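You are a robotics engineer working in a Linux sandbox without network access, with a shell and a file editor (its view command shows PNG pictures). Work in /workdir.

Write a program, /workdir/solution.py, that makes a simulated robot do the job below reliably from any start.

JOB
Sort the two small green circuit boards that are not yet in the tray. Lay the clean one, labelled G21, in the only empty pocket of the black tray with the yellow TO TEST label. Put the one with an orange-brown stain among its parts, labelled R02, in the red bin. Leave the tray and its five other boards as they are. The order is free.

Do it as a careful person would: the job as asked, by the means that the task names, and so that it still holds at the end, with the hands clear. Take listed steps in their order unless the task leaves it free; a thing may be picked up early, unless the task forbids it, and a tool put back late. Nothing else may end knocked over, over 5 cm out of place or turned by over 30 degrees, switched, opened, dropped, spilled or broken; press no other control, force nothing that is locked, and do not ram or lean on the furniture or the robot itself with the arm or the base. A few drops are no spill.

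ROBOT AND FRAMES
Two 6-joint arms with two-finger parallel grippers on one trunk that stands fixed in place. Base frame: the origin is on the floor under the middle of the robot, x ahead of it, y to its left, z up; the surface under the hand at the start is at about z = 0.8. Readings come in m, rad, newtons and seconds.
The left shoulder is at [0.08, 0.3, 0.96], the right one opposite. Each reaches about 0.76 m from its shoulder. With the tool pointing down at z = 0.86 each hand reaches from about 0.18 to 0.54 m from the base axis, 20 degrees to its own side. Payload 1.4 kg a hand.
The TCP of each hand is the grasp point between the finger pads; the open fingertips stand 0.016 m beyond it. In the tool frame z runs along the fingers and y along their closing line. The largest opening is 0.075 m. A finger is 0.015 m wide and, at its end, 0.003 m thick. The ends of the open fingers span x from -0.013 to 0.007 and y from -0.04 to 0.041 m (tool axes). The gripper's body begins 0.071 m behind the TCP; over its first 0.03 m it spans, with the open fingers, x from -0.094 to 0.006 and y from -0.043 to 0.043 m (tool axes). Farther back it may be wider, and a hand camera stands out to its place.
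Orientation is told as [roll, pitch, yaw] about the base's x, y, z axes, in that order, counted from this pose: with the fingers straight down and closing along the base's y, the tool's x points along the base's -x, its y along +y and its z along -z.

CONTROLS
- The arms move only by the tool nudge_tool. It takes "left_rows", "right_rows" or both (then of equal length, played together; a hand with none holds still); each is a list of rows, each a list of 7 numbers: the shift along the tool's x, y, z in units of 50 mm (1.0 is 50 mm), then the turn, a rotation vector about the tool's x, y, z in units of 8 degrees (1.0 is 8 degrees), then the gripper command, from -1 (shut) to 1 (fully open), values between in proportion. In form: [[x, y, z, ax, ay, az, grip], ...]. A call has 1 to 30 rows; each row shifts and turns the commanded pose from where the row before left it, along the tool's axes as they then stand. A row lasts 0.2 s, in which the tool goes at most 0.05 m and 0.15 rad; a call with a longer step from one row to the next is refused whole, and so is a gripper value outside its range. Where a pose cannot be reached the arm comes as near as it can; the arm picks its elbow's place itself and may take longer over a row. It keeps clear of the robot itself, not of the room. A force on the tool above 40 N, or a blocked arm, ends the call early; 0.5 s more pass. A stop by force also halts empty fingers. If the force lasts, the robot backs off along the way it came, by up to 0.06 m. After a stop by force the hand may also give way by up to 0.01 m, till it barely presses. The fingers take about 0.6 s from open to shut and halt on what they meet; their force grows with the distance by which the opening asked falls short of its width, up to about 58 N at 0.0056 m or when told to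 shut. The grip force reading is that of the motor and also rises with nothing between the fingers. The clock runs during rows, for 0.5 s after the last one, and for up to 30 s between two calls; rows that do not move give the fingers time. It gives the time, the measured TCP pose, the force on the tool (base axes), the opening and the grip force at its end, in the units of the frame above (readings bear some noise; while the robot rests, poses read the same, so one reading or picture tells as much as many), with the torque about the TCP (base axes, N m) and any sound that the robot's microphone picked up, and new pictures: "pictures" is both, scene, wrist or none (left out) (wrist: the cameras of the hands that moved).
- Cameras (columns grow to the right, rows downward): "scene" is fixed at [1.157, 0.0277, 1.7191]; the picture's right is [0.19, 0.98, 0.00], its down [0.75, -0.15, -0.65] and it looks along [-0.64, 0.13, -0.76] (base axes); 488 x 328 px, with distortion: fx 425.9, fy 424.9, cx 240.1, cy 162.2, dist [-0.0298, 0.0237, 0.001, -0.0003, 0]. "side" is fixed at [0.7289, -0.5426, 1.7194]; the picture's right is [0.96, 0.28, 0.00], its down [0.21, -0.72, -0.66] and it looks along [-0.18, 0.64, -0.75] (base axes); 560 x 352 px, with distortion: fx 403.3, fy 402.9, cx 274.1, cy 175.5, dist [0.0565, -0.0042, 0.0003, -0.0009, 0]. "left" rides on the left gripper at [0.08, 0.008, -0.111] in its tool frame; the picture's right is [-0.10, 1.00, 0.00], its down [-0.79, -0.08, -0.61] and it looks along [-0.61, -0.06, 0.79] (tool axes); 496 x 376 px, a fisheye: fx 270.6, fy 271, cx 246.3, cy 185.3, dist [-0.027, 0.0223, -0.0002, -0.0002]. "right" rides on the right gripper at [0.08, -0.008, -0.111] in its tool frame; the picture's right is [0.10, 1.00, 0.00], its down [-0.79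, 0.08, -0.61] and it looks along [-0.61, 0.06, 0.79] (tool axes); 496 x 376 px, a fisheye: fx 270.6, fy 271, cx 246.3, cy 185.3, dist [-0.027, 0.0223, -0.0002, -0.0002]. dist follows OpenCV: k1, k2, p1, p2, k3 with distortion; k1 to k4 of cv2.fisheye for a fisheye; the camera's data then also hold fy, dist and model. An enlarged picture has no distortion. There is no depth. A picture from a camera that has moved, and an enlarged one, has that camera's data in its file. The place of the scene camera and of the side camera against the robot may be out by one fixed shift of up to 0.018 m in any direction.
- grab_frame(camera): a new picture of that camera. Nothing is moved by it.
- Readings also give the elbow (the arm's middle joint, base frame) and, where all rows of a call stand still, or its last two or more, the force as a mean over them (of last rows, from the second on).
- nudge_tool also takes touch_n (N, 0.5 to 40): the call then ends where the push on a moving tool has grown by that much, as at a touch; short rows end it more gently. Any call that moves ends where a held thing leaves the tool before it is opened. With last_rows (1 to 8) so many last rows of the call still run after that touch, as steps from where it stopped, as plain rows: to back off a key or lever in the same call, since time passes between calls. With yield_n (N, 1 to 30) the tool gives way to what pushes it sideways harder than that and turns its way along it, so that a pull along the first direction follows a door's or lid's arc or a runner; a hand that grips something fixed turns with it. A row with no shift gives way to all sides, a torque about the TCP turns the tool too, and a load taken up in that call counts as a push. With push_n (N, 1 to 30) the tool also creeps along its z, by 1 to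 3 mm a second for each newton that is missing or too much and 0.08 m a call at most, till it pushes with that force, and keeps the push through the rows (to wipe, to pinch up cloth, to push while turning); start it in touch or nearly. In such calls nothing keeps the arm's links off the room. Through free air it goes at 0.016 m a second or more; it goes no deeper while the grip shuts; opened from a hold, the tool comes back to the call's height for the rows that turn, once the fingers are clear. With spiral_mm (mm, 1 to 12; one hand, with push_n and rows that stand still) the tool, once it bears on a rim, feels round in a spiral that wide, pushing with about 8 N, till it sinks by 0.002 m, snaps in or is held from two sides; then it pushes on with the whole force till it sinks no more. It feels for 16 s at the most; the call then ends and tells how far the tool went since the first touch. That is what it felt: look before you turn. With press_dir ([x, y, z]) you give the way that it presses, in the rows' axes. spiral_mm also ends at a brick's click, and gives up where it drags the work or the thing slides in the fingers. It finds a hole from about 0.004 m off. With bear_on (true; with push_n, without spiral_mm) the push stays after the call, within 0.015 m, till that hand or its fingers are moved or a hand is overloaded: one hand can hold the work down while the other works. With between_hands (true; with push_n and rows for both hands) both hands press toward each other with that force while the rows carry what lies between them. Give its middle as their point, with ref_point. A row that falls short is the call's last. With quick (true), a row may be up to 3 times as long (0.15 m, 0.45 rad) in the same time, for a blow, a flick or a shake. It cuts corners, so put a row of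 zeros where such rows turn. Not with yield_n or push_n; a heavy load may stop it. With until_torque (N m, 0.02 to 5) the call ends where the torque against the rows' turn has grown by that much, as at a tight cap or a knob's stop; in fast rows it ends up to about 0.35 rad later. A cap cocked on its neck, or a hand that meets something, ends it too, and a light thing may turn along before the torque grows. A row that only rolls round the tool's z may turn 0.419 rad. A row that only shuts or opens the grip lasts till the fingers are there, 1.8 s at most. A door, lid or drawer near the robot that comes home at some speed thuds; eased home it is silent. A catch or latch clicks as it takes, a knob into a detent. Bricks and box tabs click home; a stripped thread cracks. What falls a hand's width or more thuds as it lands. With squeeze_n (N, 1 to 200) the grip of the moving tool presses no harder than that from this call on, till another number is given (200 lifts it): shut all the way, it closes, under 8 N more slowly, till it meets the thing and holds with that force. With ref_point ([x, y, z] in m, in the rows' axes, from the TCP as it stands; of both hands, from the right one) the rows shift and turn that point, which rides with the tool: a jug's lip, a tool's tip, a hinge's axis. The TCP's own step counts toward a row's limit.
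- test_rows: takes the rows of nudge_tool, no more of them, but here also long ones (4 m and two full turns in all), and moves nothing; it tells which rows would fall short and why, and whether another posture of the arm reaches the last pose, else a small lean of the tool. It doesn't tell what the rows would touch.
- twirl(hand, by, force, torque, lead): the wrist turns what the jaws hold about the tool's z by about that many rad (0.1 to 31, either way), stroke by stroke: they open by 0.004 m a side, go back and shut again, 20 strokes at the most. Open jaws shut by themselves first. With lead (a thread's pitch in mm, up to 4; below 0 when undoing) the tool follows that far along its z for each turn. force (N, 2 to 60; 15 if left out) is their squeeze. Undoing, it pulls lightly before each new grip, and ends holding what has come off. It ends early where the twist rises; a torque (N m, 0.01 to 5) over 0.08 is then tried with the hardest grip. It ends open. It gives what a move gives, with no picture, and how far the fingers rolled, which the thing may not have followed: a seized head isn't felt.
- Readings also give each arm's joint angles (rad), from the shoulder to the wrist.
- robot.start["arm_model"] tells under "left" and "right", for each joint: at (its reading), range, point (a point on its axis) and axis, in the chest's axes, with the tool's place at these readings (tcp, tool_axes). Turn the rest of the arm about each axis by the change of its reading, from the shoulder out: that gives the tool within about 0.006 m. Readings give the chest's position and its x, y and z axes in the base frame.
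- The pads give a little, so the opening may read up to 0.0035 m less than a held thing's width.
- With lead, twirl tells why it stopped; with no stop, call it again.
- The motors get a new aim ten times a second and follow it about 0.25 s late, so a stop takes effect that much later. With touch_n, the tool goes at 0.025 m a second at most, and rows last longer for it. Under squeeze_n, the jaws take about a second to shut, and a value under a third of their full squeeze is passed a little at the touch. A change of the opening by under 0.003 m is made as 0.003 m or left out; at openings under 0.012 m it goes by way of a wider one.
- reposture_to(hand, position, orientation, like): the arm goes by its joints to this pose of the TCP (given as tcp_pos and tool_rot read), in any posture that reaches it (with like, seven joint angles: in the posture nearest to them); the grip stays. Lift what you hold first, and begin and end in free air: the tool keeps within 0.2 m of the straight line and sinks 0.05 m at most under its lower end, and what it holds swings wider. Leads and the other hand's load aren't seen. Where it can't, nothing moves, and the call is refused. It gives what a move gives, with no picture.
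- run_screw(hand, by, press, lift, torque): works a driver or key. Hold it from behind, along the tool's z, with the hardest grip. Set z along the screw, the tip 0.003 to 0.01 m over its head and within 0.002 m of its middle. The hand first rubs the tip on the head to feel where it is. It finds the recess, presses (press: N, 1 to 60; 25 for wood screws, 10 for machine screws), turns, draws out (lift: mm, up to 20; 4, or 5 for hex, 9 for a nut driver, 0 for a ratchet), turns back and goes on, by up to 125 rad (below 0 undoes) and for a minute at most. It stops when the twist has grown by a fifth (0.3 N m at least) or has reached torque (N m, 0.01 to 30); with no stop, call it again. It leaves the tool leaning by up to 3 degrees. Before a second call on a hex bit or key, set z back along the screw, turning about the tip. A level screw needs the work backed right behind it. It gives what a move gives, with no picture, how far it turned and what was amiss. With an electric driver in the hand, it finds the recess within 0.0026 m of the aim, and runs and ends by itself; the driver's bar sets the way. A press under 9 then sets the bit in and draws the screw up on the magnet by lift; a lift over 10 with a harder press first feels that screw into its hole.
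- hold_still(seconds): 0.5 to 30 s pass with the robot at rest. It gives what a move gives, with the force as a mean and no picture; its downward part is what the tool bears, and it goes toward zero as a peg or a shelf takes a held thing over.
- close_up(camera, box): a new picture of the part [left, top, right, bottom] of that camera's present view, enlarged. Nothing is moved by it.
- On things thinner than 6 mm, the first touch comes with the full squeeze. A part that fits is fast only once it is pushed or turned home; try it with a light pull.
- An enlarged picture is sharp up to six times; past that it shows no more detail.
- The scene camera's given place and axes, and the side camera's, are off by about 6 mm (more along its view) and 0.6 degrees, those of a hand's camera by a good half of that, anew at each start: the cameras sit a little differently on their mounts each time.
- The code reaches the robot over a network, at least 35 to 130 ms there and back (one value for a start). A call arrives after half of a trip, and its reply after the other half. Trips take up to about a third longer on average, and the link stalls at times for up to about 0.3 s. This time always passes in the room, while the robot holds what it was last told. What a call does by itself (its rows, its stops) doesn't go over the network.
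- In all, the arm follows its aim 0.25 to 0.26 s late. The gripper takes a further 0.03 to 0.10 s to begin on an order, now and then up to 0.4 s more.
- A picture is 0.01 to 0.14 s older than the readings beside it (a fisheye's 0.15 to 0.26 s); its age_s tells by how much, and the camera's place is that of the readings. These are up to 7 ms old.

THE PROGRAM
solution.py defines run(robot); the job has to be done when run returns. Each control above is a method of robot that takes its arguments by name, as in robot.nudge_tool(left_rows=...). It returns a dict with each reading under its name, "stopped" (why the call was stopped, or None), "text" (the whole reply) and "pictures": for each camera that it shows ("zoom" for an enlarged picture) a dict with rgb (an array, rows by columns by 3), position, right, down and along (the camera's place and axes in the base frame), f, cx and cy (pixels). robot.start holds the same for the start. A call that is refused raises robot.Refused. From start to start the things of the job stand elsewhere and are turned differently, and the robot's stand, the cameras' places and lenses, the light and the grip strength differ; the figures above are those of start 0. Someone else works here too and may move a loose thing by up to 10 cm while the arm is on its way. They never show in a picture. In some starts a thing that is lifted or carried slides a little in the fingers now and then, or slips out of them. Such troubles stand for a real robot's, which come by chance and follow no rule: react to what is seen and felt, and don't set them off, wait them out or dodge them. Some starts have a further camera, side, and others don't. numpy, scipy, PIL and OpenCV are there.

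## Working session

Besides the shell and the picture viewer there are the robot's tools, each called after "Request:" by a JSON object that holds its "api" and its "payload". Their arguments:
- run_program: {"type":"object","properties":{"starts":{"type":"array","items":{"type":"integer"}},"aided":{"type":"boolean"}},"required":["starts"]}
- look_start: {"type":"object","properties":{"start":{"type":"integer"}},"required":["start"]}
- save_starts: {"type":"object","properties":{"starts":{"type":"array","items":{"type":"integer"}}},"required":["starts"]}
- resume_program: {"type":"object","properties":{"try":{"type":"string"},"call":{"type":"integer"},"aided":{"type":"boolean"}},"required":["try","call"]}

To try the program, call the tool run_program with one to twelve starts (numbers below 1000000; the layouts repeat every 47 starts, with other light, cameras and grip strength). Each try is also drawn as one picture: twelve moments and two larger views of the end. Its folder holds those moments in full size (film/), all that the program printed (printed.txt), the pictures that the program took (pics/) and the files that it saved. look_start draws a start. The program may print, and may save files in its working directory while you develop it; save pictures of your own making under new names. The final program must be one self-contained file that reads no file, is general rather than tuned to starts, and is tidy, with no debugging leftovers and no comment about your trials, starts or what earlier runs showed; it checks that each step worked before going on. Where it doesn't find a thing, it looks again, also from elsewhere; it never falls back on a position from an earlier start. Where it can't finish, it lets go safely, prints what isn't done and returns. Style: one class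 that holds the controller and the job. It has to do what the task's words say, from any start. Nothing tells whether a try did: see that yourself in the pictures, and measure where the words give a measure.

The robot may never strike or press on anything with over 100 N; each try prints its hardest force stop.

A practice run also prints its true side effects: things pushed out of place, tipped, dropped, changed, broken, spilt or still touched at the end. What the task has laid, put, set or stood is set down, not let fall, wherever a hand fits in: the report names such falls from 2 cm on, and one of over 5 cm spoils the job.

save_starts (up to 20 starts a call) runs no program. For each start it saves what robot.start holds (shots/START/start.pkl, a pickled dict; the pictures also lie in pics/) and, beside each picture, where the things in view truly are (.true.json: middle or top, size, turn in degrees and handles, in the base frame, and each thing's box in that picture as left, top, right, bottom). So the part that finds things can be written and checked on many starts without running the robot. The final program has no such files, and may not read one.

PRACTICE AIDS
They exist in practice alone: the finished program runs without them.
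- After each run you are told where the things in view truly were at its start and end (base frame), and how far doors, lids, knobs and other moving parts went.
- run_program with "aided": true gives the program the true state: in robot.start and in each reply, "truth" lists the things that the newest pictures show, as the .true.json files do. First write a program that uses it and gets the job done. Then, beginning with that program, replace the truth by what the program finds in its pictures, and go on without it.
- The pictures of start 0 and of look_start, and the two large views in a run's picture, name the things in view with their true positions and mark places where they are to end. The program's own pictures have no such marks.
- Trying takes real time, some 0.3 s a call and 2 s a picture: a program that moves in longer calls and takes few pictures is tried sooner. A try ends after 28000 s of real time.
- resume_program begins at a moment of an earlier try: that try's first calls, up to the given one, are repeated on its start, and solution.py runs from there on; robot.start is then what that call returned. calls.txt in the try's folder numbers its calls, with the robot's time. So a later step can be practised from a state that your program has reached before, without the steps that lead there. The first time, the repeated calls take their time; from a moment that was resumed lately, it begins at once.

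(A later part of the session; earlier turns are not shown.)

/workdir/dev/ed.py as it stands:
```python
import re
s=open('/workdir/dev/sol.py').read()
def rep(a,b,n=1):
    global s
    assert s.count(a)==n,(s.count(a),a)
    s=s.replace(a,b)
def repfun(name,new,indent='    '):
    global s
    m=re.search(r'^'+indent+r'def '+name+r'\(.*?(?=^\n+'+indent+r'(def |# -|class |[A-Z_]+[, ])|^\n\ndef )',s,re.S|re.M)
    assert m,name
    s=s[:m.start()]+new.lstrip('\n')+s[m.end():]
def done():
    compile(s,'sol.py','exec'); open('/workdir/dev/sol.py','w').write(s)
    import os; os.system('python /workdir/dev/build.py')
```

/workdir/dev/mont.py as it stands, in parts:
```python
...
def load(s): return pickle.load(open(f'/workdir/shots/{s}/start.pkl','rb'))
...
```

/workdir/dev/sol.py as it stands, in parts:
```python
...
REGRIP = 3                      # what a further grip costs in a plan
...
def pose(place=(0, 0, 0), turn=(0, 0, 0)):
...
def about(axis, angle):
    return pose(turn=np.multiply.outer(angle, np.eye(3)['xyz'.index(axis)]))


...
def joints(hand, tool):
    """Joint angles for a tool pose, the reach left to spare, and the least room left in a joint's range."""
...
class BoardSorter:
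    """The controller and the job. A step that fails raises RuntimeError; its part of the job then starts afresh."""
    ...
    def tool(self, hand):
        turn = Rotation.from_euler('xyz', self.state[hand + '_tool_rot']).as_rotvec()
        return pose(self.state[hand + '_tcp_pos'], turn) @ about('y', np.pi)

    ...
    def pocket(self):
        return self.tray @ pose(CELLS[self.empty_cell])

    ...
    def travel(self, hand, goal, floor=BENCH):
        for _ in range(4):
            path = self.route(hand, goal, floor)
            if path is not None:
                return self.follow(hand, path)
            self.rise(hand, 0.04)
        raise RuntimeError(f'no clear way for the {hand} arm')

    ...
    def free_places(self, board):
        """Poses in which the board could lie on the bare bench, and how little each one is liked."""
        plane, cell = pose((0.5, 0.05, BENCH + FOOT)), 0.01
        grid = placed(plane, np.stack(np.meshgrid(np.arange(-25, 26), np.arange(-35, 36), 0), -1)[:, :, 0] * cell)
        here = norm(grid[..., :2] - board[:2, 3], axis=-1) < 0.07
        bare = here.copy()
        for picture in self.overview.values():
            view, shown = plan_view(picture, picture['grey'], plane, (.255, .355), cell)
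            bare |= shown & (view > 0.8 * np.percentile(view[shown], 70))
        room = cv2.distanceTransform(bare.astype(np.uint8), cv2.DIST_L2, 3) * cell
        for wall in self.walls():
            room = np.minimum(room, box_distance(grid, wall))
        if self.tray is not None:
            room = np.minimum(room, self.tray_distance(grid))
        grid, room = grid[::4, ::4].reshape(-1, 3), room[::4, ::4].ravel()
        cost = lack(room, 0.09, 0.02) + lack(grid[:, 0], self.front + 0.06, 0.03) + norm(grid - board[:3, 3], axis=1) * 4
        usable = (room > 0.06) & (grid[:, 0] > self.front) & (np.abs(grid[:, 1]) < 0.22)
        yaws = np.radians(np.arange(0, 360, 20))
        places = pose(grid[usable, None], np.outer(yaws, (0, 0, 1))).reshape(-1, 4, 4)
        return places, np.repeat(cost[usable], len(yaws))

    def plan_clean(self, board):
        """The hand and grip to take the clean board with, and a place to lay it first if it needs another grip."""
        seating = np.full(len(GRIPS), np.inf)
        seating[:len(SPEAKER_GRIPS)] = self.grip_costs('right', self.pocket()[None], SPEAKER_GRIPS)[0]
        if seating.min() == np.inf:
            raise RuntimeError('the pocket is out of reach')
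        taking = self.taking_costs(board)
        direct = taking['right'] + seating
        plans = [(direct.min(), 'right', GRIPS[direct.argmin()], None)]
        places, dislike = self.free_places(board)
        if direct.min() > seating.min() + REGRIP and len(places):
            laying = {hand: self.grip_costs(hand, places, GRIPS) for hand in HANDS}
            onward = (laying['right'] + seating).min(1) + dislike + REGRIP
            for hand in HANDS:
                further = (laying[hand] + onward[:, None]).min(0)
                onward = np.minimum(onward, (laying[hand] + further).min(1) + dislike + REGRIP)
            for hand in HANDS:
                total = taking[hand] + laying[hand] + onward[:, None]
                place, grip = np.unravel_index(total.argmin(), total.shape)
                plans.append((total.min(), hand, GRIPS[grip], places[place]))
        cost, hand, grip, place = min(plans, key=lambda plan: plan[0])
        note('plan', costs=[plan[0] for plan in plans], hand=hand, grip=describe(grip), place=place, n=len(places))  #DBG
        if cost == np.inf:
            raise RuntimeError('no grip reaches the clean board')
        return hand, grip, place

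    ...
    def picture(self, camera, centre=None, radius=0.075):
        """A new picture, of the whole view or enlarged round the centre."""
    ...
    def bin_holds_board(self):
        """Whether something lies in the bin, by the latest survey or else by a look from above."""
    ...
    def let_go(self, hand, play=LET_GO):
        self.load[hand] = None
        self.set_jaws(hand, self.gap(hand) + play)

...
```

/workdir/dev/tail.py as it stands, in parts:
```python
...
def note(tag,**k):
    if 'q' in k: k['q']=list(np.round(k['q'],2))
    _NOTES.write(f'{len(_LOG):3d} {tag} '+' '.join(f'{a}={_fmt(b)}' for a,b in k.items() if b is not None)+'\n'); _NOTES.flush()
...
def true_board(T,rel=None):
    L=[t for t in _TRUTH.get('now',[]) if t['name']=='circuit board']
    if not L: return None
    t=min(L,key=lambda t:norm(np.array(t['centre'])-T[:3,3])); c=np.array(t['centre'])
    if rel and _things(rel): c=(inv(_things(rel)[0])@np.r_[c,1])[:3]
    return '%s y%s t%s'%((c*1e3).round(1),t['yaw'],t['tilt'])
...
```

```bash
cd /workdir; sed -n 950,1420p dev/sol.py
```

```text
        if camera in HANDS:
            return self.tool(camera) @ pose(self.correction[camera]) @ self.mount[camera]
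        return pose(self.correction[camera]) @ camera_pose(self.lenses[camera])

    def picture(self, camera, centre=None, radius=0.075):
        """A new picture, of the whole view or enlarged round the centre."""
        if centre is None:
            raw = self.robot.grab_frame(camera=camera)['pictures'][camera]
        else:
            lens = dict(self.lenses[camera], pose=self.eye(camera))
            size = np.array(lens['rgb'].shape[1::-1])
            pixel, half = project(lens, centre), max(radius * lens['f'] / norm(centre - lens['pose'][:3, 3]), 20)
            corners = np.r_[np.clip(pixel - half, 0, size - 30), np.clip(pixel + half, 30, size)]
            raw = self.robot.close_up(camera=camera, box=corners.astype(int).tolist())['pictures']['zoom']
        grey = np.sqrt(raw['rgb'].astype(np.float32).mean(2))
        picture = dict(raw, pose=self.eye(camera), grey=grey, smooth=cv2.GaussianBlur(grey, (0, 0), .8),
                       hidden=np.zeros(grey.shape, np.uint8))
        if camera in HANDS:
            picture['tool'] = camera_pose(raw) @ inv(self.mount[camera])
            picture['pose'] = picture['tool'] @ pose(self.correction[camera]) @ self.mount[camera]
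            picture = behind_fingers(picture, picture['tool'], self.gap(camera))
        return picture

    def look_out(self, hand):
        """A picture by the hand's camera; the fingers in it tell how that camera sits on its mount."""
        picture = self.picture(hand)
        shift, share = fit_fingers(picture, self.gap(hand))
        note('fingers', hand=hand, share=share, correction=(self.correction[hand] - shift) * 1e3)  #DBG
        if share > max(self.trust[hand], 0.45):
            self.correction[hand] -= shift
            self.trust[hand] = share
            picture['pose'] = picture['tool'] @ pose(self.correction[hand]) @ self.mount[hand]
        return picture

    def look_down(self, hand, centre, half):
        """Hold the hand's camera high over a patch of the bench and take a picture."""
        self.park(other(hand))
        points = np.array([(centre[0] + i * half, centre[1] + j * half, SEAT) for i in (-1, 0, 1) for j in (-1, 0, 1)])
        self.travel(hand, self.viewpoint(hand, points, 0.03, 0.2 + half, SKYLINE),
                    SKYLINE if self.tool(hand)[2, 3] > SKYLINE else BENCH)
        return self.look_out(hand)

    def survey(self):
        """Take in the bench through the fixed cameras, with the arms out of the way."""
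        for hand in HANDS:
            self.park(hand)
        self.overview = {camera: self.picture(camera) for camera in self.fixed}
        self.bins = {camera: fit for camera, fit in zip(self.fixed, map(fit_bin, self.overview.values())) if fit} or self.bins
        for spot in () if self.bins else SCAN:
            hand = 'left' if spot[1] >= 0 else 'right'
            fit = fit_bin(self.look_down(hand, spot, 0.1))
            if fit:
                self.bins = {hand: fit}
                break

    def confirmed(self, camera, guesses):
        """Of the guesses those that an enlarged picture shows to be boards: that picture, and the board's pose."""
        for guess in guesses:
            close = self.picture(camera, guess[:3, 3])
            board = find_board(close, guess, 0.012, 18)
            if board is not None:
                yield close, board

    def levelled(self, picture, board):
        """Undo the error in the hand's attitude that makes a level thing appear tilted."""
        turn = np.cross(board[:3, 2], (0, 0, 1))
        return moved(picture['tool'], np.r_[0, 0, 0, turn]) @ inv(picture['tool']) @ board

    def find_tray(self):
        """Find the tray by its five boards, and with them the empty pocket."""
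        seen = [onto_height(picture, board, SEAT)[:2, 3] for picture in self.overview.values()
                for board in flat_boards(picture, *WORKSPACE, 0.75) if lies_in_tray(picture, board)]
        spots = [np.mean(seen, 0)] * bool(seen) + list(SCAN[::-1])
        for _ in range(len(spots) + 2):
            if not spots:
                break
            spot = spots.pop(0)
            hand = 'right' if spot[1] < 0.1 else 'left'
            picture = self.look_down(hand, spot, 0.1)
            guesses = [board for board in flat_boards(picture, pose((*spot, SEAT)), (.2, .2)) if lies_in_tray(picture, board)]
            boards = [board for _, board in self.confirmed(hand, guesses)]
            layout = tray_layout(boards)
            note('tray', spot=spot, n=len(boards), layout=layout and layout[0], cell=layout and layout[1])  #DBG
            if layout:
                self.tray, self.empty_cell = level(self.levelled(picture, layout[0]), SEAT), layout[1]
                note('tray', tray=self.tray, z=self.levelled(picture, layout[0])[2, 3], error=against('small board tray', self.tray))  #DBG
                self.tray_views, self.tray_lost = self.overview, False
                self.front = min(self.front, self.tray[0, 3] - TRAY_HALF[0] + 0.04)
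                return
            if boards:
                spots.insert(0, np.mean([board[:2, 3] for board in boards], 0))
        raise RuntimeError('the tray with its five boards is not to be seen')

    def cell_of(self, board):
        """The index of the tray's cell that the board lies in, or None."""
        local = inv(self.tray) @ board
        inside = np.flatnonzero((np.abs(local[:2, 3] - CELLS[:, :2]) < PITCH / 2).all(1))
        return inside[0] if len(inside) and near(local, np.eye(4), 1, 15) else None

    def belongs_to_tray(self, board):
        return self.cell_of(board) not in (None, self.empty_cell)

    def spot_from_afar(self, camera, picture, stained):
        """Where a fixed camera sees the stained or the clean board on the bench, or None."""
        guesses = [board for board in flat_boards(picture, *WORKSPACE) if not lies_in_tray(picture, board)
                   and (stain_strength(picture, board) > (0.03 if stained else 0.08)) == stained]
        for close, board in self.confirmed(camera, guesses):
            note('afar', camera=camera, stain=stain_strength(close, board))  #DBG
            if (stain_strength(close, board) > STAIN) == stained:
                return onto_height(close, board, BENCH + FOOT + (0 if stained else 3 * MM))
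        return None

    def loose_boards(self, picture, spot):
        """What may be loose boards in a picture of the spot: first those that lie flat, then any others."""
        for board in flat_boards(picture, pose((*spot, BENCH + 0.015)), (0.18, 0.18)):
            if not self.belongs_to_tray(onto_height(picture, board, SEAT)):
                yield board
        for board in tumbled_boards(picture, np.r_[spot, BENCH + 0.04], (0.18, 0.18)):
            if not self.belongs_to_tray(board):
                yield board

    def locate(self, stained):
        """Find the stained or the clean board, and correct the fixed cameras by where it truly lies."""
        rough = {camera: self.spot_from_afar(camera, picture, stained) for camera, picture in self.overview.items()}
        rough = {camera: board for camera, board in rough.items() if board is not None}
        spots = [(np.mean([board[:2, 3] for board in rough.values()], 0), 0.035)] if rough else []
        spots += [(self.last_seen[stained][:2, 3], 0.06)] if stained in self.last_seen else []
        spots += [(spot, 0.1) for spot in sorted(SCAN, key=lambda spot: norm(spot - spots[0][0]) if spots else 0)]
        for spot, half in spots:
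            hand = 'left' if spot[1] > (-0.1 if stained else 0.03) else 'right'
            for close, board in self.confirmed(hand, self.loose_boards(self.look_down(hand, spot, half), spot)):
                note('close', stain=stain_strength(close, board), board=board)  #DBG
                if (stain_strength(close, board) > STAIN) == stained and not self.belongs_to_tray(board):
                    if tilt(board) < np.radians(8):
                        board = self.levelled(close, board)
                        board[2, 3] = max(board[2, 3], BENCH + FOOT)
                        self.anchor(rough, board)
                    note('located', board=board, error=against('circuit board', board), bin=against('reject bin', self.bin()[0]))  #DBG
                    self.last_seen[stained] = board
                    return board
        raise RuntimeError('the board is not to be seen')

    def anchor(self, rough, board):
        """Shift the fixed cameras so that they see the board where the hand's camera does."""
        for camera, seen in rough.items():
            again = None if self.trust[camera] == 1 else find_board(self.picture(camera, seen[:3, 3]), seen, 0.012, 9)
            if again is not None and near(level(board, seen[2, 3]), seen, 0.07, 8):
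                shift = pose((*(board - seen)[:2, 3], 0))
                note('anchor', camera=camera, shift=shift[:2, 3] * 1e3)  #DBG
                self.correction[camera] += shift[:3, 3]
                self.trust[camera] = 1
                self.overview[camera]['pose'] = self.eye(camera)
                if camera in self.bins:
                    self.bins[camera] = (shift @ self.bins[camera][0], self.bins[camera][1])

    def see_board(self, hand, guess, distance=0.015, turn=12):
        """The board close to the hand, as that hand's camera sees it."""
        picture = self.picture(hand, guess[:3, 3], 0.06 + distance)
        board = find_board(picture, guess, distance, turn)
        if board is None:
            raise RuntimeError('the board is not where it was')
        return self.tool(hand) @ inv(picture['tool']) @ board

    def bin_has_moved(self, hand):
        """Look past the arm whether the bin still stands where it did, and if not, take in its new pose."""
        arm = self.balls(hand, self.load[hand])
        fits = {camera: fit_bin(behind_balls(self.picture(camera), *arm), self.bins[camera][0])
                for camera in self.fixed if camera in self.bins}
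        fits = {camera: fit for camera, fit in fits.items() if fit}
        self.bins = fits or self.bins
        return bool(fits)

    def bin_holds_board(self):
        """Whether something lies in the bin, by the latest survey or else by a look from above."""
        note('covered', area={c: covered_floor(p, self.bins[c][0]) * 1e6 for c, p in self.overview.items() if c in self.bins})  #DBG
        if any(covered_floor(picture, self.bins[camera][0]) > BOARD_AREA / 5
               for camera, picture in self.overview.items() if camera in self.bins):
            return True
        frame = self.bin()[0]
        self.look_down('left', frame[:2, 3], 0.07)
        picture = self.picture('left', frame[:3, 3] + (0, 0, BIN_TOP / 2), 0.19)
        fit = fit_bin(picture)
        note('covered', area=fit and covered_floor(picture, fit[0]) * 1e6)  #DBG
        return fit is not None and covered_floor(picture, fit[0]) > BOARD_AREA / 5

    def tray_has_moved(self, pictures):
        """Whether the fixed cameras, looking past the arms, no longer see the tray as they did when it was found."""
        alike = []
        for camera, picture in pictures.items():
            for hand in HANDS:
                picture = behind_balls(picture, *self.balls(hand, self.load[hand]))
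            before = dict(self.tray_views[camera], pose=picture['pose'])
            alike.append(likeness(before, picture, self.tray, TRAY_HALF + 0.03))
        note('tray', alike=alike)  #DBG
        return np.mean(alike) < 0.6

    def spot_pocket(self):
        """Roughly where the watching hand's camera has the pocket, from any one of the boards in the tray."""
        picture = self.picture('left', self.tray[:3, 3], 0.17)
        for i in self.neighbours():
            board = find_board(picture, self.tray @ pose(CELLS[i]), 0.035, 9, 0.65)
            if board is not None:
                upright = self.levelled(picture, board)
                if self.belongs_to_tray(upright) and abs(upright[2, 3] - SEAT) < 0.025:
                    return board @ pose(CELLS[self.empty_cell] - CELLS[self.cell_of(upright)])
        self.lose_tray()

    def read_pocket(self, guess):
        """The pocket's pose as the watching hand's camera has it, from the boards round it."""
        tray, boards = guess @ pose(-CELLS[self.empty_cell]), {}
        for i in self.neighbours():
            cell = tray @ pose(CELLS[i])
            board = find_board(self.picture('left', cell[:3, 3], 0.065), cell, 0.01, 5, 0.6)
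            note('cell', i=i, off=None if board is None else step_between(cell, board))  #DBG
            if board is not None and near(board, cell, 0.015, 7):
                boards[i] = board
            if len(boards) == 3:
                break
        if len(boards) < 2:
            self.lose_tray()
        tray = tray_pose(boards)
        note('cells', rest={i: step_between(pose(CELLS[i]), inv(tray) @ b) for i, b in boards.items()}, off=step_between(self.tray, tray))  #DBG
        return tray @ pose(CELLS[self.empty_cell])

    def lose_tray(self):
        self.tray_lost = True
        raise RuntimeError('the tray with its boards is not where it was')

    # ------------------------------------------------------------ handling

    def pick(self, hand, board, grip):
        """Bring the fingers round the board by sight, close them, and lift it."""
        self.setbacks[hand] += np.array([2 * near(grip.pose, alike.pose, 0.01, 12) for alike in GRIPS])
        self.park(other(hand))
        self.set_jaws(hand, grip.opening)
        self.travel(hand, joints(hand, board @ raised(grip.pose, HOVER))[0])
        if self.trust[hand] < 0.8:
            self.look_out(hand)
        board, height, pushed = self.see_board(hand, board, 0.03), np.inf, False
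        for _ in range(8):
            target = board @ grip.pose
            error = step_between(target, self.tool(hand))
            height, before = error[:3] @ board[:3, 2], height
            note('pick', error=error, height=height * 1e3, true=true_board(self.tool(hand)))  #DBG
            centred = (abs(error[:3] @ target[:3, 1]) < (grip.opening - grip.width) / 2 - 0.003
                       and norm(error[:2]) < 0.006 and norm(error[3:]) < np.radians(4))
            if centred and (height < (2.3 if pushed else 1.3) * MM or before - 0.5 * MM < height < 3.5 * MM):
                break
            pushed = centred and height < 0.018
            if pushed:
                self.rise(hand, -height - 0.003, board[:3, 2])
            else:
                self.approach(hand, board @ raised(grip.pose, 0.013))
            board = self.see_board(hand, board)
        else:
            raise RuntimeError('the fingers do not come to lie round the board')
        self.set_jaws(hand, 0)
        note('closed', gap=self.gap(hand) * 1e3, force=self.state[hand + '_grasp_force'])  #DBG
        if not grip.width - 0.004 < self.gap(hand) < grip.opening - 0.006:
            raise RuntimeError('the fingers missed the board')
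        self.grip[hand], self.load[hand], self.laid = grip, inv(self.tool(hand)) @ board, False
        self.rise(hand, HOVER)
        self.check_load(hand, 0.03, 54)
        self.setbacks, self.patience = dict.fromkeys(HANDS, 0), PATIENCE

    def check_load(self, hand, distance=0.015, turn=12):
        """Measure how the board lies in the fingers."""
        board = self.see_board(hand, self.tool(hand) @ self.load[hand], distance, turn)
        self.load[hand] = inv(self.tool(hand)) @ board
        note('load', off=step_between(np.eye(4), self.grip[hand].pose @ self.load[hand]), gap=self.gap(hand) * 1e3)  #DBG

    def let_go(self, hand, play=LET_GO):
        self.load[hand] = None
        self.set_jaws(hand, self.gap(hand) + play)

    def lay_down(self, hand, place):
        """Set the held board down on the bench at the place, turned as it has come to lie in the fingers."""
        place = level(place @ self.grip[hand].pose @ self.load[hand], place[2, 3])
        self.travel(hand, joints(hand, raised(place @ inv(self.load[hand]), HOVER))[0])
        self.attempt(lambda: self.check_load(hand))
        self.approach(hand, raised(place @ inv(self.load[hand]), 0.015))
        self.rise(hand, place[2, 3] - (self.tool(hand) @ self.load[hand])[2, 3] - 0.002)
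        self.let_go(hand)
        self.rise(hand, HOVER)

    def watch_pocket(self):
        """Put the left hand's camera where it sees the pocket and the boards in line with it."""
        chips = [placed(raised(self.pocket(), height), np.c_[CHIPS[:, :2], CHIPS[:, 4]]) for height in (0, HOVER)]
        points = np.concatenate([*chips, placed(self.tray, CELLS[self.neighbours()[:3]])])
        sizes = np.r_[[0.012] * 2 * len(CHIPS), [0.035] * 3]
        self.travel('left', self.viewpoint('left', points, sizes, 0.22, BENCH + 0.06))
        self.state = self.robot.hold_still(seconds=0.5)

    def sight_load(self, pocket, aim):
        """Where the right arm's readings put the pocket, by how the left hand's camera sees the held board over it."""
        tool = pocket @ inv(aim) @ self.tool('right')
        guess = tool @ self.load['right']
        picture = behind_fingers(self.picture('left', guess[:3, 3], 0.07), tool, self.gap('right'), 8)
        board = find_board(picture, guess, 0.02, 12)
        if board is None:
            raise RuntimeError('the held board is not to be seen over the pocket')
        note('sight', offset=step_between(np.eye(4), inv(pocket) @ board), true=true_board(self.tool('right'), 'feed tray free pocket'))  #DBG
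        return self.tool('right') @ self.load['right'] @ inv(board) @ pocket

    def offsets(self, aim):
        """How far the held board's corners are from their places: the most sideways, and the most upward."""
        corners = placed(inv(aim) @ self.tool('right') @ self.load['right'], CORNERS) - CORNERS
        return np.abs(corners[:, :2]).max(), corners[:, 2].max()

    def line_up(self, pocket):
        """Bring the held board just over the pocket; gives the pocket as watched, and as the right arm reads it."""
        hand, aim = 'right', self.sight_load(pocket @ LEEWAY, self.pocket())
        for step, height in enumerate([0.025] + [0.012] * 6):
            self.approach(hand, aim @ pose((0, 0, height)) @ inv(self.load[hand]))
            pocket, before = self.read_pocket(pocket), pocket
            aim = moved(aim, step_between(aim, self.sight_load(pocket @ LEEWAY, aim)) * (0.6 if step else 1))
            note('lined', offsets=np.array(self.offsets(aim)) * 1e3, aim=aim, pocket=step_between(before, pocket))  #DBG
            if step and self.offsets(aim)[0] < (1 + 0.2 * step) * MM:
                break
        return pocket, aim

    def lower_in(self, pocket, aim):
        """Lower the held board; tells whether it has gone in between the pocket's walls."""
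        hand = 'right'
        for _ in range(2):
            self.rise(hand, aim[2, 3] - (self.tool(hand) @ self.load[hand])[2, 3] - MM)
            aim = self.sight_load(pocket, aim)
            aside, above = self.offsets(aim)
            note('down', aside=aside * 1e3, above=above * 1e3, lead=step_between(self.tool(hand), self.command[hand]))  #DBG
            if not 2.5 * MM < above < 5.5 * MM:
                break
        return aside < 3.5 * MM and above < 4.5 * MM

    def insert(self):
        """Lay the held board in the pocket as the left hand's camera guides it."""
        hand = 'right'
        self.travel(hand, joints(hand, raised(self.pocket() @ inv(self.load[hand]), HOVER))[0])
        self.check_load(hand)
        self.watch_pocket()
        if self.tray_has_moved({camera: self.picture(camera) for camera in self.fixed}):
            self.lose_tray()
        pocket = self.spot_pocket()
        for _ in range(4):
            if not near(self.grip[hand].pose @ self.load[hand], np.eye(4), 0.012, 10):
                raise RuntimeError('the board has shifted in the fingers')
            pocket, aim = self.line_up(pocket)
            if self.lower_in(pocket, aim):
                self.let_go(hand, 0.0045)
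                self.laid = True
                self.rise(hand, HOVER)
                return
            self.rise(hand, aim[2, 3] + HOVER - (self.command[hand] @ self.load[hand])[2, 3])
            self.check_load(hand)
        raise RuntimeError('the board does not go into the pocket')

    def is_seated(self):
        """Whether the watching hand's camera sees the board lie flat in the pocket."""
        pocket = self.read_pocket(self.spot_pocket())
        board = find_board(self.picture('left', pocket[:3, 3], 0.07), pocket, 0.015, 12)
        if board is None:
            return False
        corners = np.abs(placed(inv(pocket) @ board, CORNERS) - CORNERS)
        note('seated', offset=step_between(np.eye(4), inv(pocket) @ board), worst=corners.max(0) * 1e3, true=true_board(board, 'feed tray free pocket'))  #DBG
        return corners[:, :2].max() < 4.5 * MM and corners[:, 2].max() < 3.5 * MM

    def clear_hands(self):
        """Set down whatever is held, and take both hands away."""
        for hand in HANDS:
            if self.load[hand] is None and self.opening[hand] == 0:
                self.let_go(hand)
            if self.tool(hand)[2, 3] < SEAT + HOVER:
                self.rise(hand, HOVER)
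        for hand in HANDS:
            if self.load[hand] is not None:
                self.park(other(hand))
                self.overview = {camera: self.picture(camera) for camera in self.fixed}
                places, cost = self.free_places(self.tool(hand) @ self.load[hand])
                cost += self.grip_costs(hand, places, [self.grip[hand]])[:, 0]
                self.lay_down(hand, places[cost.argmin()])
        for hand in HANDS:
            self.park(hand)
            if self.opening[hand] < WIDEST:
                self.set_jaws(hand, WIDEST)

    # ------------------------------------------------------------ the job

    def enter_bin(self, hand):
        """Lower the held board into the bin, and start again whenever the bin turns out to have been moved."""
        for _ in range(3):
            posture = self.release_posture(hand)
            self.travel(hand, lifted(posture, BIN_SWING))
            for swing in (BIN_SWING / 2, 0, None):
                if self.bin_has_moved(hand):
                    break
                if swing is None:
                    return posture
                self.follow(hand, [lifted(posture, swing)], 0.6)
            self.follow(hand, [lifted(posture, BIN_SWING)])
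        raise RuntimeError('the bin does not stay in place')

    def discard_stained(self):
        """One go at putting the stained board in the bin; tells whether it is there."""
        if True in self.last_seen and self.bin_holds_board():
            return True
        board = self.locate(True)
        self.front = min(self.front, board[0, 3])
        costs = self.taking_costs(board)
        hand = 'left' if costs['left'].min() < np.inf else 'right'
        note('grip', hand=hand, cost=costs[hand].min(), grip=describe(GRIPS[costs[hand].argmin()]))  #DBG
        if costs[hand].min() == np.inf:
            raise RuntimeError('no grip reaches the stained board')
        self.pick(hand, board, GRIPS[costs[hand].argmin()])
        posture = self.enter_bin(hand)
        note('released', true=true_board(self.tool(hand), 'reject bin'), lead=step_between(self.tool(hand), self.command[hand]))  #DBG
        self.let_go(hand)
        self.follow(hand, [lifted(posture, BIN_SWING)])
        self.survey()
        return self.bin_holds_board()

    def seat_clean(self):
        """One go at the clean board: into the pocket, or to where it can be gripped for that; tells whether it is in."""
        if self.laid:
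            self.watch_pocket()
            if self.is_seated():
                return True
        board = self.locate(False)
        hand, grip, place = self.plan_clean(board)
        self.pick(hand, board, grip)
        if place is not None:
            self.lay_down(hand, place)
            return False
        self.insert()
        self.park(hand)
        return self.is_seated()

    def attempt(self, step):
        try:
            return step()
        except (RuntimeError, self.robot.Refused) as trouble:
            print(f'Trouble: {trouble}.')
            return False

    def work_on(self, stained):
        self.stained = stained
        self.survey()
        if self.tray_lost or self.tray_has_moved(self.overview):
            self.find_tray()
        return self.discard_stained() if stained else self.seat_clean()

    def run(self):
        for hand in HANDS:
            self.attempt(lambda: self.follow(hand, [lifted(self.posture(hand), 0.3)]))
        for stained, job in ((True, 'The stained board is not in the red bin.'),
                             (False, 'The clean board is not in its pocket.')):
            self.patience = PATIENCE
            for _ in range(GOES):
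                self.patience -= 1
                done = self.attempt(lambda: self.work_on(stained))
                self.attempt(self.clear_hands)
                if done or not self.patience:
                    break
            if not done:
                print('Not done:', job)


def run(robot):
    BoardSorter(robot).run()
```

```bash
cd /workdir/dev; cp sol.py sol_e7.py; cat > e8.py <<'EOF'
from ed import *
rep("""        grid, room = grid[::4, ::4].reshape(-1, 3), room[::4, ::4].ravel()
""","""        room = np.where((grid[..., 0] > self.front) & (np.abs(grid[..., 1]) < 0.22), room, 0)
        grid, room = grid[::4, ::4].reshape(-1, 3), room[::4, ::4].ravel()
""")
rep("""        usable = (room > 0.06) & (grid[:, 0] > self.front) & (np.abs(grid[:, 1]) < 0.22)
""","""        usable = room >= min(0.06, room.max())
""")
rep("if direct.min() > seating.min() + REGRIP and len(places):","if direct.min() > seating.min() + REGRIP:")
rep("""        if True in self.last_seen and self.bin_holds_board():
""","""        if not self.bins:
            raise RuntimeError('the red bin is not to be seen')
        if True in self.last_seen and self.bin_holds_board():
""")
rep("except (RuntimeError, self.robot.Refused) as trouble:","except (RuntimeError, ValueError, cv2.error, self.robot.Refused) as trouble:")
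done()
EOF
python e8.py; python build.py; awk 'length>120 && !/#DBG/ {print NR": "length}' sol.py | tr '\n' ' '; ls ../runs | tail -5; cat nt.sh; cat pv.py
```

```text
1462 lines
unused: []
1462 lines
unused: []
262: 121 475: 126 541: 122 896: 121 998: 126 1030: 126 1373: 121 015_start4
015_start5
015_start6
015_start7
015_start8
#!/bin/bash
# condensed notes of a run
grep -v -e ' find ' -e ' bin best' -e ' afar ' -e ' anchor ' -e ' posture ' -e ' close stain' ${2:+-e "$2"} /workdir/runs/$1/notes.txt | cut -c1-230
import pickle,sys
from mont import *
# pv.py out size cols run:i,j,k run:...
out,size,cols=sys.argv[1],int(sys.argv[2]),int(sys.argv[3]); ims=[]
for a in sys.argv[4:]:
    run,idx=a.split(':'); L=pickle.load(open(f'/workdir/runs/{run}/log.pkl','rb'))
    for i in map(int,idx.split(',')):
        n,k,o=L[i]
        for c,p in (o.get('pictures') or {}).items():
            im=p['rgb']; f=size/max(im.shape[:2]); ims.append(lab(cv2.resize(im,None,fx=f,fy=f,interpolation=cv2.INTER_AREA),f'{run[-2:]} {i} {k.get("camera",c)}'))
save(out,montage(ims,cols))
```

```bash
cd /workdir/dev; cp tail.py tail_plain.py; cat >> tail.py <<'EOF'
_insert=BoardSorter.insert
def _dropping(self):
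    if not hasattr(self,'_n'):
        self._n=0; self._rng=np.random.default_rng(int(abs(self.lenses['scene']['position'][0])*1e6))
    if self._n>=3: return _insert(self)
    self._n+=1; r=self._rng
    for _ in range(50):
        d=np.array([r.uniform(-.04,.04),r.uniform(0,.11),r.uniform(.055,.075)]); yaw=r.uniform(-.7,.7)*d[1]/.11
        q,reach,room=joints('right',pose(d)@self.pocket()@about('z',yaw)@inv(self.load['right']))
        if reach>0 and room>.05: break
    self.travel('right',q); self.let_go('right')
    self.picture('scene'); note('TESTDROP',d=d*1e3,yaw=np.degrees(yaw),true=true_board(self.tool('right'),'feed tray free pocket'))
    raise RuntimeError('test drop')
BoardSorter.insert=_dropping
EOF
python build.py
```

```text
1476 lines
unused: []
```

Request:
{"api": "run_program", "payload": {"starts": [12,14,16,17,19,21], "aided": true}}

```text
start 12: the program ran to its end; ended at 413 s after 253 calls; force stops 0; side effects: board g tipped; board g was dropped, not set down; picture: runs/016_start12/film.png
truly, at the start (base frame, m): circuit board middle [0.517, -0.085, 0.808], turned 166.0 degrees; feed tray free pocket top [0.546, -0.302, 0.832], turned 180.0 degrees; circuit board middle [0.427, 0.091, 0.805], turned 173.0 degrees; reject bin middle [0.801, 0.067, 0.862], turned 119.0 degrees; circuit board middle [0.547, -0.406, 0.837], turned 180.0 degrees; circuit board middle [0.62, -0.302, 0.837], turned 180.0 degrees; small board tray middle [0.62, -0.354, 0.832], turned 180.0 degrees; circuit board middle [0.62, -0.405, 0.837], turned -180.0 degrees; rework mat middle [0.53, -0.104, 0.801], turned 180.0 degrees; circuit board middle [0.694, -0.303, 0.837], turned 180.0 degrees; circuit board middle [0.693, -0.405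, 0.837], turned -180.0 degrees; nest brush middle [0.77, 0.38, 0.824], turned -168.0 degrees
truly, at the end (base frame, m): circuit board middle [0.553, -0.278, 0.844], turned -169.0 degrees; feed tray free pocket top [0.546, -0.302, 0.832], turned 180.0 degrees; circuit board middle [0.849, 0.115, 0.809], turned 124.0 degrees; reject bin middle [0.801, 0.067, 0.863], turned 119.0 degrees; circuit board middle [0.547, -0.406, 0.837], turned 180.0 degrees; circuit board middle [0.62, -0.405, 0.837], turned -180.0 degrees; small board tray middle [0.62, -0.354, 0.832], turned 180.0 degrees; circuit board middle [0.623, -0.304, 0.837], turned 180.0 degrees
truly, parts that move: near tester start button slides from 0 (shut) to 4 (open) mm: -0 at the start, -0 to -0 on the way, -0 at the end; near tester power switch turns from 0 (shut) to 90 (open) degrees: 90 at the start, 90 to 90 on the way, 90 at the end; tray clamp air switch turns from 0 (shut) to 90 (open) degrees: 0 at the start, 0 to 0 on the way, 0 at the end; main switch turns from 0 (shut) to 90 (open) degrees: 90 at the start, 90 to 90 on the way, 90 at the end
66 Trouble: the board is not where it was.
90 Trouble: test drop.
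116 Trouble: the board is not where it was.
144 Trouble: the board is not where it was.
168 Trouble: the board is not where it was.
191 Trouble: the board is not where it was.
211 Trouble: the board is not where it was.
251 Trouble: the fingers do not come to lie round the board.
254 Not done: The clean board is not in its pocket.
calls 254 pictures 147 real 670 s cpu 154

start 14: the program ran to its end; ended at 333 s after 240 calls; force stops 0; side effects: none; picture: runs/016_start14/film.png
truly, at the start (base frame, m): circuit board middle [0.359, -0.043, 0.808], turned -7.0 degrees; feed tray free pocket top [0.446, -0.213, 0.832], turned 180.0 degrees; circuit board middle [0.375, 0.233, 0.805], turned -123.0 degrees; reject bin middle [0.608, 0.218, 0.862], turned 87.0 degrees; circuit board middle [0.447, -0.317, 0.837], turned 180.0 degrees; circuit board middle [0.52, -0.316, 0.837], turned -180.0 degrees; small board tray middle [0.52, -0.265, 0.832], turned 180.0 degrees; circuit board middle [0.52, -0.213, 0.837], turned 180.0 degrees; circuit board middle [0.593, -0.316, 0.837], turned -180.0 degrees; circuit board middle [0.594, -0.214, 0.837], turned 180.0 degrees; nest brush middle [0.67, 0.38, 0.824], turned -168.0 degrees; rework mat middle [0.43, -0.015, 0.801], turned 180.0 degrees; sponge middle [0.83, 0.38, 0.816]
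truly, at the end (base frame, m): circuit board middle [0.444, -0.211, 0.837], turned 180.0 degrees; feed tray free pocket top [0.446, -0.213, 0.832], turned -180.0 degrees; circuit board middle [0.602, 0.231, 0.809], turned -177.0 degrees; reject bin middle [0.608, 0.218, 0.863], turned 87.0 degrees; circuit board middle [0.447, -0.317, 0.837], turned 180.0 degrees; circuit board middle [0.519, -0.317, 0.837], turned -180.0 degrees; small board tray middle [0.52, -0.265, 0.832], turned -180.0 degrees; near tester start button middle [0.552, -0.732, 0.931], slid to -0.0 (shut 0.0, open 0.004); circuit board middle [0.52, -0.213, 0.837], turned 180.0 degrees; circuit board middle [0.593, -0.317, 0.837], turned -179.0 degrees; near tester reset button middle [0.552, -0.778, 0.931], slid to -0.0 (shut 0.0, open 0.004)
truly, parts that move: near tester start button slides from 0 (shut) to 4 (open) mm: -0 at the start, -0 to -0 on the way, -0 at the end; near tester reset button slides from 0 (shut) to 4 (open) mm: -0 at the start, -0 to -0 on the way, -0 at the end; spray bottle trigger turns from 0 (shut) to 20 (open) degrees: -0 at the start, -0 to -0 on the way, -0 at the end; near tester power switch turns from 0 (shut) to 90 (open) degrees: 90 at the start, 90 to 90 on the way, 90 at the end
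61 Trouble: the board is not where it was.
116 Trouble: test drop.
143 Trouble: test drop.
167 Trouble: test drop.
calls 241 pictures 131 real 539 s cpu 86

start 16: the program ran to its end; ended at 488 s after 312 calls; force stops 0; side effects: feed tray was pushed out of place; picture: runs/016_start16/film.png
truly, at the start (base frame, m): circuit board middle [0.522, -0.09, 0.808], turned 132.0 degrees; feed tray free pocket top [0.54, -0.298, 0.832], turned 180.0 degrees; circuit board middle [0.426, 0.197, 0.805], turned -71.0 degrees; reject bin middle [0.681, 0.155, 0.862], turned -67.0 degrees; circuit board middle [0.541, -0.402, 0.837], turned 180.0 degrees; circuit board middle [0.614, -0.298, 0.837], turned 180.0 degrees; small board tray middle [0.614, -0.35, 0.832], turned 180.0 degrees; nest brush middle [0.62, 0.33, 0.824], turned -168.0 degrees; circuit board middle [0.614, -0.401, 0.837], turned -180.0 degrees; rework mat middle [0.524, -0.1, 0.801], turned 180.0 degrees; circuit board middle [0.688, -0.299, 0.837], turned 180.0 degrees; circuit board middle [0.687, -0.401, 0.837], turned -180.0 degrees; sponge middle [0.78, 0.33, 0.816]
truly, at the end (base frame, m): circuit board middle [0.436, -0.292, 0.847], turned 175.0 degrees; feed tray free pocket top [0.447, -0.315, 0.832], turned -171.0 degrees; circuit board middle [0.653, 0.151, 0.809], turned -158.0 degrees; reject bin middle [0.681, 0.155, 0.863], turned -67.0 degrees; circuit board middle [0.465, -0.416, 0.837], turned -171.0 degrees; circuit board middle [0.537, -0.405, 0.837], turned -171.0 degrees; small board tray middle [0.527, -0.355, 0.832], turned -171.0 degrees; circuit board middle [0.522, -0.303, 0.837], turned -171.0 degrees; circuit board middle [0.61,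 -0.394, 0.837], turned -171.0 degrees; near tester start button middle [0.502, -0.782, 0.931], slid to -0.0 (shut 0.0, open 0.004); circuit board middle [0.595, -0.293, 0.837], turned -171.0 degrees; nest brush middle [0.62, 0.33, 0.824], turned -168.0 degrees; near tester power switch middle [0.566, -0.773, 0.936], turned to 90.0 degrees (shut 0.0, open 90.0); near tester reset button middle [0.502, -0.828, 0.931], slid to -0.0 (shut 0.0, open 0.004)
truly, parts that move: near tester start button slides from 0 (shut) to 4 (open) mm: -0 at the start, -0 to -0 on the way, -0 at the end; near tester power switch turns from 0 (shut) to 90 (open) degrees: 90 at the start, 90 to 90 on the way, 90 at the end; near tester reset button slides from 0 (shut) to 4 (open) mm: -0 at the start, -0 to -0 on the way, -0 at the end; main switch turns from 0 (shut) to 90 (open) degrees: 90 at the start, 90 to 90 on the way, 90 at the end; tray clamp air switch turns from 0 (shut) to 90 (open) degrees: 0 at the start, 0 to 0 on the way, 0 at the end; near tester probe nest slides from 0 (shut) to 4 (open) mm: -0 at the start, -0 to -0 on the way, -0 at the end; spray bottle trigger turns from 0 (shut) to 20 (open) degrees: -0 at the start, -0 to -0 on the way, -0 at the end
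25 Trouble: the board is not where it was.
89 Trouble: test drop.
106 Trouble: the board is not where it was.
138 Trouble: the fingers do not come to lie round the board.
175 Trouble: the fingers do not come to lie round the board.
207 Trouble: the board is not where it was.
253 Trouble: the fingers do not come to lie round the board.
310 Trouble: the fingers do not come to lie round the board.
313 Not done: The clean board is not in its pocket.
calls 313 pictures 154 real 834 s cpu 153

start 17: the program ran to its end; ended at 336 s after 237 calls; force stops 0; side effects: none; picture: runs/016_start17/film.png
truly, at the start (base frame, m): circuit board middle [0.511, 0.155, 0.808], turned -7.0 degrees; feed tray free pocket top [0.496, -0.109, 0.832], turned 180.0 degrees; circuit board middle [0.473, 0.275, 0.805], turned 106.0 degrees; reject bin middle [0.677, 0.274, 0.862], turned 89.0 degrees; circuit board middle [0.497, -0.213, 0.837], turned 180.0 degrees; circuit board middle [0.57, -0.212, 0.837], turned -180.0 degrees; small board tray middle [0.57, -0.161, 0.832], turned 180.0 degrees; rework mat middle [0.48, 0.089, 0.801], turned 180.0 degrees; circuit board middle [0.57, -0.109, 0.837], turned 180.0 degrees; circuit board middle [0.643, -0.212, 0.837], turned -180.0 degrees; circuit board middle [0.644, -0.11, 0.837], turned 180.0 degrees; nest brush middle [0.72, 0.43, 0.824], turned -168.0 degrees; near tester start button middle [0.602, -0.682, 0.931], slid to -0.0 (shut 0.0, open 0.004)
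truly, at the end (base frame, m): circuit board middle [0.496, -0.107, 0.837], turned 179.0 degrees; feed tray free pocket top [0.497, -0.108, 0.832], turned 180.0 degrees; circuit board middle [0.627, 0.276, 0.809], turned 172.0 degrees; reject bin middle [0.677, 0.274, 0.863], turned 89.0 degrees; circuit board middle [0.497, -0.212, 0.837], turned 180.0 degrees; circuit board middle [0.57, -0.212, 0.837], turned 180.0 degrees
truly, parts that move: near tester start button slides from 0 (shut) to 4 (open) mm: -0 at the start, -0 to -0 on the way, -0 at the end; near tester reset button slides from 0 (shut) to 4 (open) mm: -0 at the start, -0 to -0 on the way, -0 at the end
108 Trouble: test drop.
139 Trouble: test drop.
170 Trouble: test drop.
calls 238 pictures 130 real 521 s cpu 77

start 19: the program ran to its end; ended at 399 s after 275 calls; force stops 0; side effects: none; picture: runs/016_start19/film.png
truly, at the start (base frame, m): circuit board middle [0.418, 0.065, 0.808], turned -130.0 degrees; feed tray free pocket top [0.496, -0.097, 0.832], turned 180.0 degrees; circuit board middle [0.466, 0.252, 0.805], turned -25.0 degrees; reject bin middle [0.708, 0.305, 0.862], turned -83.0 degrees; circuit board middle [0.497, -0.201, 0.837], turned 180.0 degrees; circuit board middle [0.57, -0.2, 0.837], turned -180.0 degrees; rework mat middle [0.48, 0.101, 0.801], turned 180.0 degrees; small board tray middle [0.57, -0.149, 0.832], turned 180.0 degrees; circuit board middle [0.643, -0.2, 0.837], turned -180.0 degrees; circuit board middle [0.57, -0.097, 0.837], turned 180.0 degrees; circuit board middle [0.644, -0.098, 0.837], turned 180.0 degrees; nest brush middle [0.72, 0.48, 0.824], turned -168.0 degrees; near tester start button middle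 [0.602, -0.632, 0.931], slid to -0.0 (shut 0.0, open 0.004); near tester power switch middle [0.666, -0.623, 0.936], turned to 90.0 degrees (shut 0.0, open 90.0); near tester reset button middle [0.602, -0.678, 0.931], slid to -0.0 (shut 0.0, open 0.004)
truly, at the end (base frame, m): circuit board middle [0.492, -0.088, 0.837], turned 179.0 degrees; feed tray free pocket top [0.492, -0.09, 0.832], turned 180.0 degrees; circuit board middle [0.687, 0.296, 0.809], turned 167.0 degrees; reject bin middle [0.708, 0.305, 0.863], turned -83.0 degrees; near tester start button middle [0.602, -0.632, 0.931], slid to -0.0 (shut 0.0, open 0.004); circuit board middle [0.493, -0.194, 0.837], turned 180.0 degrees; near tester reset button middle [0.602, -0.678, 0.931], slid to -0.0 (shut 0.0, open 0.004)
truly, parts that move: near tester start button slides from 0 (shut) to 4 (open) mm: -0 at the start, -0 to -0 on the way, -0 at the end; near tester power switch turns from 0 (shut) to 90 (open) degrees: 90 at the start, 90 to 90 on the way, 90 at the end; near tester reset button slides from 0 (shut) to 4 (open) mm: -0 at the start, -0 to -0 on the way, -0 at the end; spray bottle trigger turns from 0 (shut) to 20 (open) degrees: -0 at the start, -0 to -0 on the way, -0 at the end
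64 Trouble: the board is not where it was.
122 Trouble: test drop.
159 Trouble: the fingers do not come to lie round the board.
194 Trouble: test drop.
220 Trouble: test drop.
calls 276 pictures 138 real 631 s cpu 79

start 21: the program ran to its end; ended at 706 s after 326 calls; force stops 0; side effects: board g was dropped, not set down; picture: runs/016_start21/film.png
truly, at the start (base frame, m): circuit board middle [0.501, -0.025, 0.808], turned -27.0 degrees; feed tray free pocket top [0.496, -0.234, 0.832], turned 180.0 degrees; circuit board middle [0.423, 0.17, 0.805], turned 118.0 degrees; reject bin middle [0.74, 0.201, 0.862], turned -21.0 degrees; circuit board middle [0.497, -0.338, 0.837], turned 180.0 degrees; small board tray middle [0.57, -0.286, 0.832], turned 180.0 degrees; circuit board middle [0.57, -0.337, 0.837], turned -180.0 degrees; circuit board middle [0.57, -0.234, 0.837], turned 180.0 degrees; circuit board middle [0.643, -0.337, 0.837], turned -180.0 degrees; circuit board middle [0.644, -0.235, 0.837], turned 180.0 degrees; rework mat middle [0.48, -0.036, 0.801], turned 180.0 degrees; nest brush middle [0.72, 0.43, 0.824], turned -168.0 degrees; near tester start button middle [0.602, -0.682, 0.931], slid to -0.0 (shut 0.0, open 0.004)
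truly, at the end (base frame, m): circuit board middle [0.501, -0.209, 0.845], turned -177.0 degrees; feed tray free pocket top [0.496, -0.234, 0.832], turned -180.0 degrees; circuit board middle [0.725, 0.146, 0.809], turned 70.0 degrees; reject bin middle [0.74, 0.201, 0.863], turned -21.0 degrees; circuit board middle [0.497, -0.338, 0.837], turned 180.0 degrees; circuit board middle [0.57, -0.337, 0.837], turned -180.0 degrees; near tester start button middle [0.602, -0.682, 0.931], slid to -0.0 (shut 0.0, open 0.004); small board tray middle [0.57, -0.286, 0.832], turned -180.0 degrees; near tester reset button middle [0.602, -0.728, 0.931], slid to -0.0 (shut 0.0, open 0.004); circuit board middle [0.57, -0.234, 0.837], turned 180.0 degrees
truly, parts that move: near tester start button slides from 0 (shut) to 4 (open) mm: -0 at the start, -0 to -0 on the way, -0 at the end; near tester reset button slides from 0 (shut) to 4 (open) mm: -0 at the start, -0 to -0 on the way, -0 at the end; near tester power switch turns from 0 (shut) to 90 (open) degrees: 90 at the start, 90 to 90 on the way, 90 at the end; tray clamp air switch turns from 0 (shut) to 90 (open) degrees: 0 at the start, 0 to 0 on the way, 0 at the end; near tester probe nest slides from 0 (shut) to 4 (open) mm: -0 at the start, -0 to -0 on the way, -0 at the end; main switch turns from 0 (shut) to 90 (open) degrees: 90 at the start, 90 to 90 on the way, 90 at the end
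26 Trouble: the board is not where it was.
118 Trouble: test drop.
158 Trouble: the fingers do not come to lie round the board.
177 Trouble: the board is not where it was.
230 Trouble: the board is not to be seen.
248 Trouble: the board is not where it was.
300 Trouble: the board is not to be seen.
325 Trouble: the board is not where it was.
327 Not done: The clean board is not in its pocket.
calls 327 pictures 197 real 1105 s cpu 347
```

```bash
cd /workdir/dev; cp tail.py tail_drop.py; ./nt.sh 016_start12 ' travel ' | awk '$1>=88' | cut -c1-200 | grep -v -e ' tray alike' -e fingers.hand
```

```text
 90 TESTDROP d=[-6.54 45 75] yaw=-6.15 true=[ -7. -24.  12.] y-169.0 t38
 90 PRINT text=Trouble: test drop.
110 located board=<0.5544 -0.2775 0.8417 y-163.7 t39.8> error=(1.4 0.5 -2.3|34.4 -20.1 5.1) bin=(7.5 9.4 -63.0|0.0 0.0 0.7)
110 plan costs=[1.59] hand=right grip=speaker+0 lean 15 n=918
113 pick error=(-13.7 -25.5 42.1|-0.1 -1.0 -0.1) height=50.9 true=[ 553. -278.  844.] y-169.0 t38
115 approach err=(1.0 1.6 3.2|-0.1 -0.1 -0.4) lag=[-7 21 2 -1 -10 -14]
116 PRINT text=Trouble: the board is not where it was.
138 located board=<0.5545 -0.2747 0.8414 y-163.3 t39.7> error=(1.5 3.3 -2.6|34.4 -19.9 5.5) bin=(6.1 8.9 -63.0|0.0 0.0 -0.0)
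138 plan costs=[3.68] hand=right grip=speaker+0 lean 15 n=900
141 pick error=(-12.6 -23.6 41.4|0.2 -1.2 0.2) height=49.1 true=[ 553. -278.  844.] y-169.0 t38
143 approach err=(0.9 1.7 4.2|1.0 -0.6 0.7) lag=[-5 22 10 -6 13 -10]
144 PRINT text=Trouble: the board is not where it was.
165 located board=<0.5581 -0.2799 0.8455 y-163.7 t38.1> error=(5.1 -1.9 1.5|33.0 -19.2 5.1) bin=(8.0 8.9 -63.0|0.0 0.0 1.1)
165 plan costs=[3.22] hand=right grip=speaker+0 lean 30 n=918
168 PRINT text=Trouble: the board is not where it was.
188 located board=<0.5578 -0.2801 0.8452 y-163.6 t38.3> error=(4.8 -2.1 1.2|33.0 -19.4 5.2) bin=(7.9 8.9 -63.0|0.0 0.0 1.1)
188 plan costs=[5.33 inf 7.22] hand=right grip=speaker+0 lean 30 n=918
191 PRINT text=Trouble: the board is not where it was.
205 located board=<0.5571 -0.2779 0.8450 y-163.5 t38.2> error=(4.1 0.1 1.0|33.1 -19.0 5.3) bin=(8.0 8.9 -63.0|0.0 0.0 1.1)
205 plan costs=[5.93 inf 7.3] hand=right grip=speaker+0 lean 15 n=918
208 pick error=(-10.1 -25.1 43.9|-0.9 0.9 -0.3) height=51 true=[ 553. -278.  844.] y-169.0 t38
210 approach err=(0.1 0.9 1.1|-0.2 0.2 0.1) lag=[-8 22 17 -18 10 -8]
211 PRINT text=Trouble: the board is not where it was.
224 located board=<0.5535 -0.2760 0.8413 y-163.6 t39.6> error=(0.5 2.0 -2.7|34.4 -19.6 5.2) bin=(8.0 9.3 -63.0|0.0 0.0 1.1)
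224 plan costs=[7.55 inf 6.81] hand=right grip=speaker+0 lean 0 place=<0.4900 -0.0600 0.8045 y120.0 t0.0> n=918
227 pick error=(-14.8 -24.7 37.8|0.7 -0.5 0.9) height=47.5 true=[ 553. -278.  844.] y-169.0 t38
229 approach err=(0.2 0.7 0.7|0.1 -0.1 -0.2) lag=[-9 27 9 -9 11 -15]
230 pick error=(-2.5 -5.6 12.7|-0.2 -0.5 -0.6) height=13.7 true=[ 553. -278.  844.] y-169.0 t38
232 approach err=(0.3 0.4 2.1|0.6 -0.2 -0.1) lag=[-6 30 8 -8 22 -18]
233 pick error=(-3.5 -6.4 12.0|1.0 0.0 0.2) height=14 true=[ 553. -278.  844.] y-169.0 t38
235 approach err=(0.4 -1.4 1.7|0.3 -0.3 0.0) lag=[-2 31 12 -11 29 -14]
236 pick error=(-3.7 -8.5 12.0|-0.3 -0.2 -0.2) height=15.2 true=[ 553. -278.  844.] y-169.0 t38
238 approach err=(0.3 2.1 1.5|-0.3 0.1 -0.1) lag=[-8 36 10 -10 21 -21]
239 pick error=(-3.2 -5.2 12.3|0.1 -0.1 -0.1) height=13.4 true=[ 553. -278.  844.] y-169.0 t38
241 approach err=(0.3 -1.2 2.3|0.0 -0.3 0.1) lag=[-5 37 16 -16 24 -16]
242 pick error=(-3.6 -8.5 11.9|0.0 -0.2 0.1) height=15.1 true=[ 553. -278.  844.] y-169.0 t38
244 approach err=(0.1 0.3 1.1|1.1 -0.3 -0.3) lag=[-0 40 3 -4 40 -21]
245 pick error=(-3.7 -6.9 11.9|1.3 -0.6 -0.4) height=14.2 true=[ 553. -278.  844.] y-169.0 t38
247 approach err=(0.1 -0.8 1.4|-0.6 -0.0 0.2) lag=[-2 40 10 -12 30 -16]
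248 pick error=(-3.7 -7.5 11.6|-0.6 -0.1 0.3) height=14.4 true=[ 553. -278.  844.] y-169.0 t38
250 approach err=(0.2 0.2 2.0|-0.2 -0.1 0.1) lag=[-3 40 16 -18 26 -15]
251 PRINT text=Trouble: the fingers do not come to lie round the board.
254 PRINT text=Not done: The clean board is not in its pocket.
```

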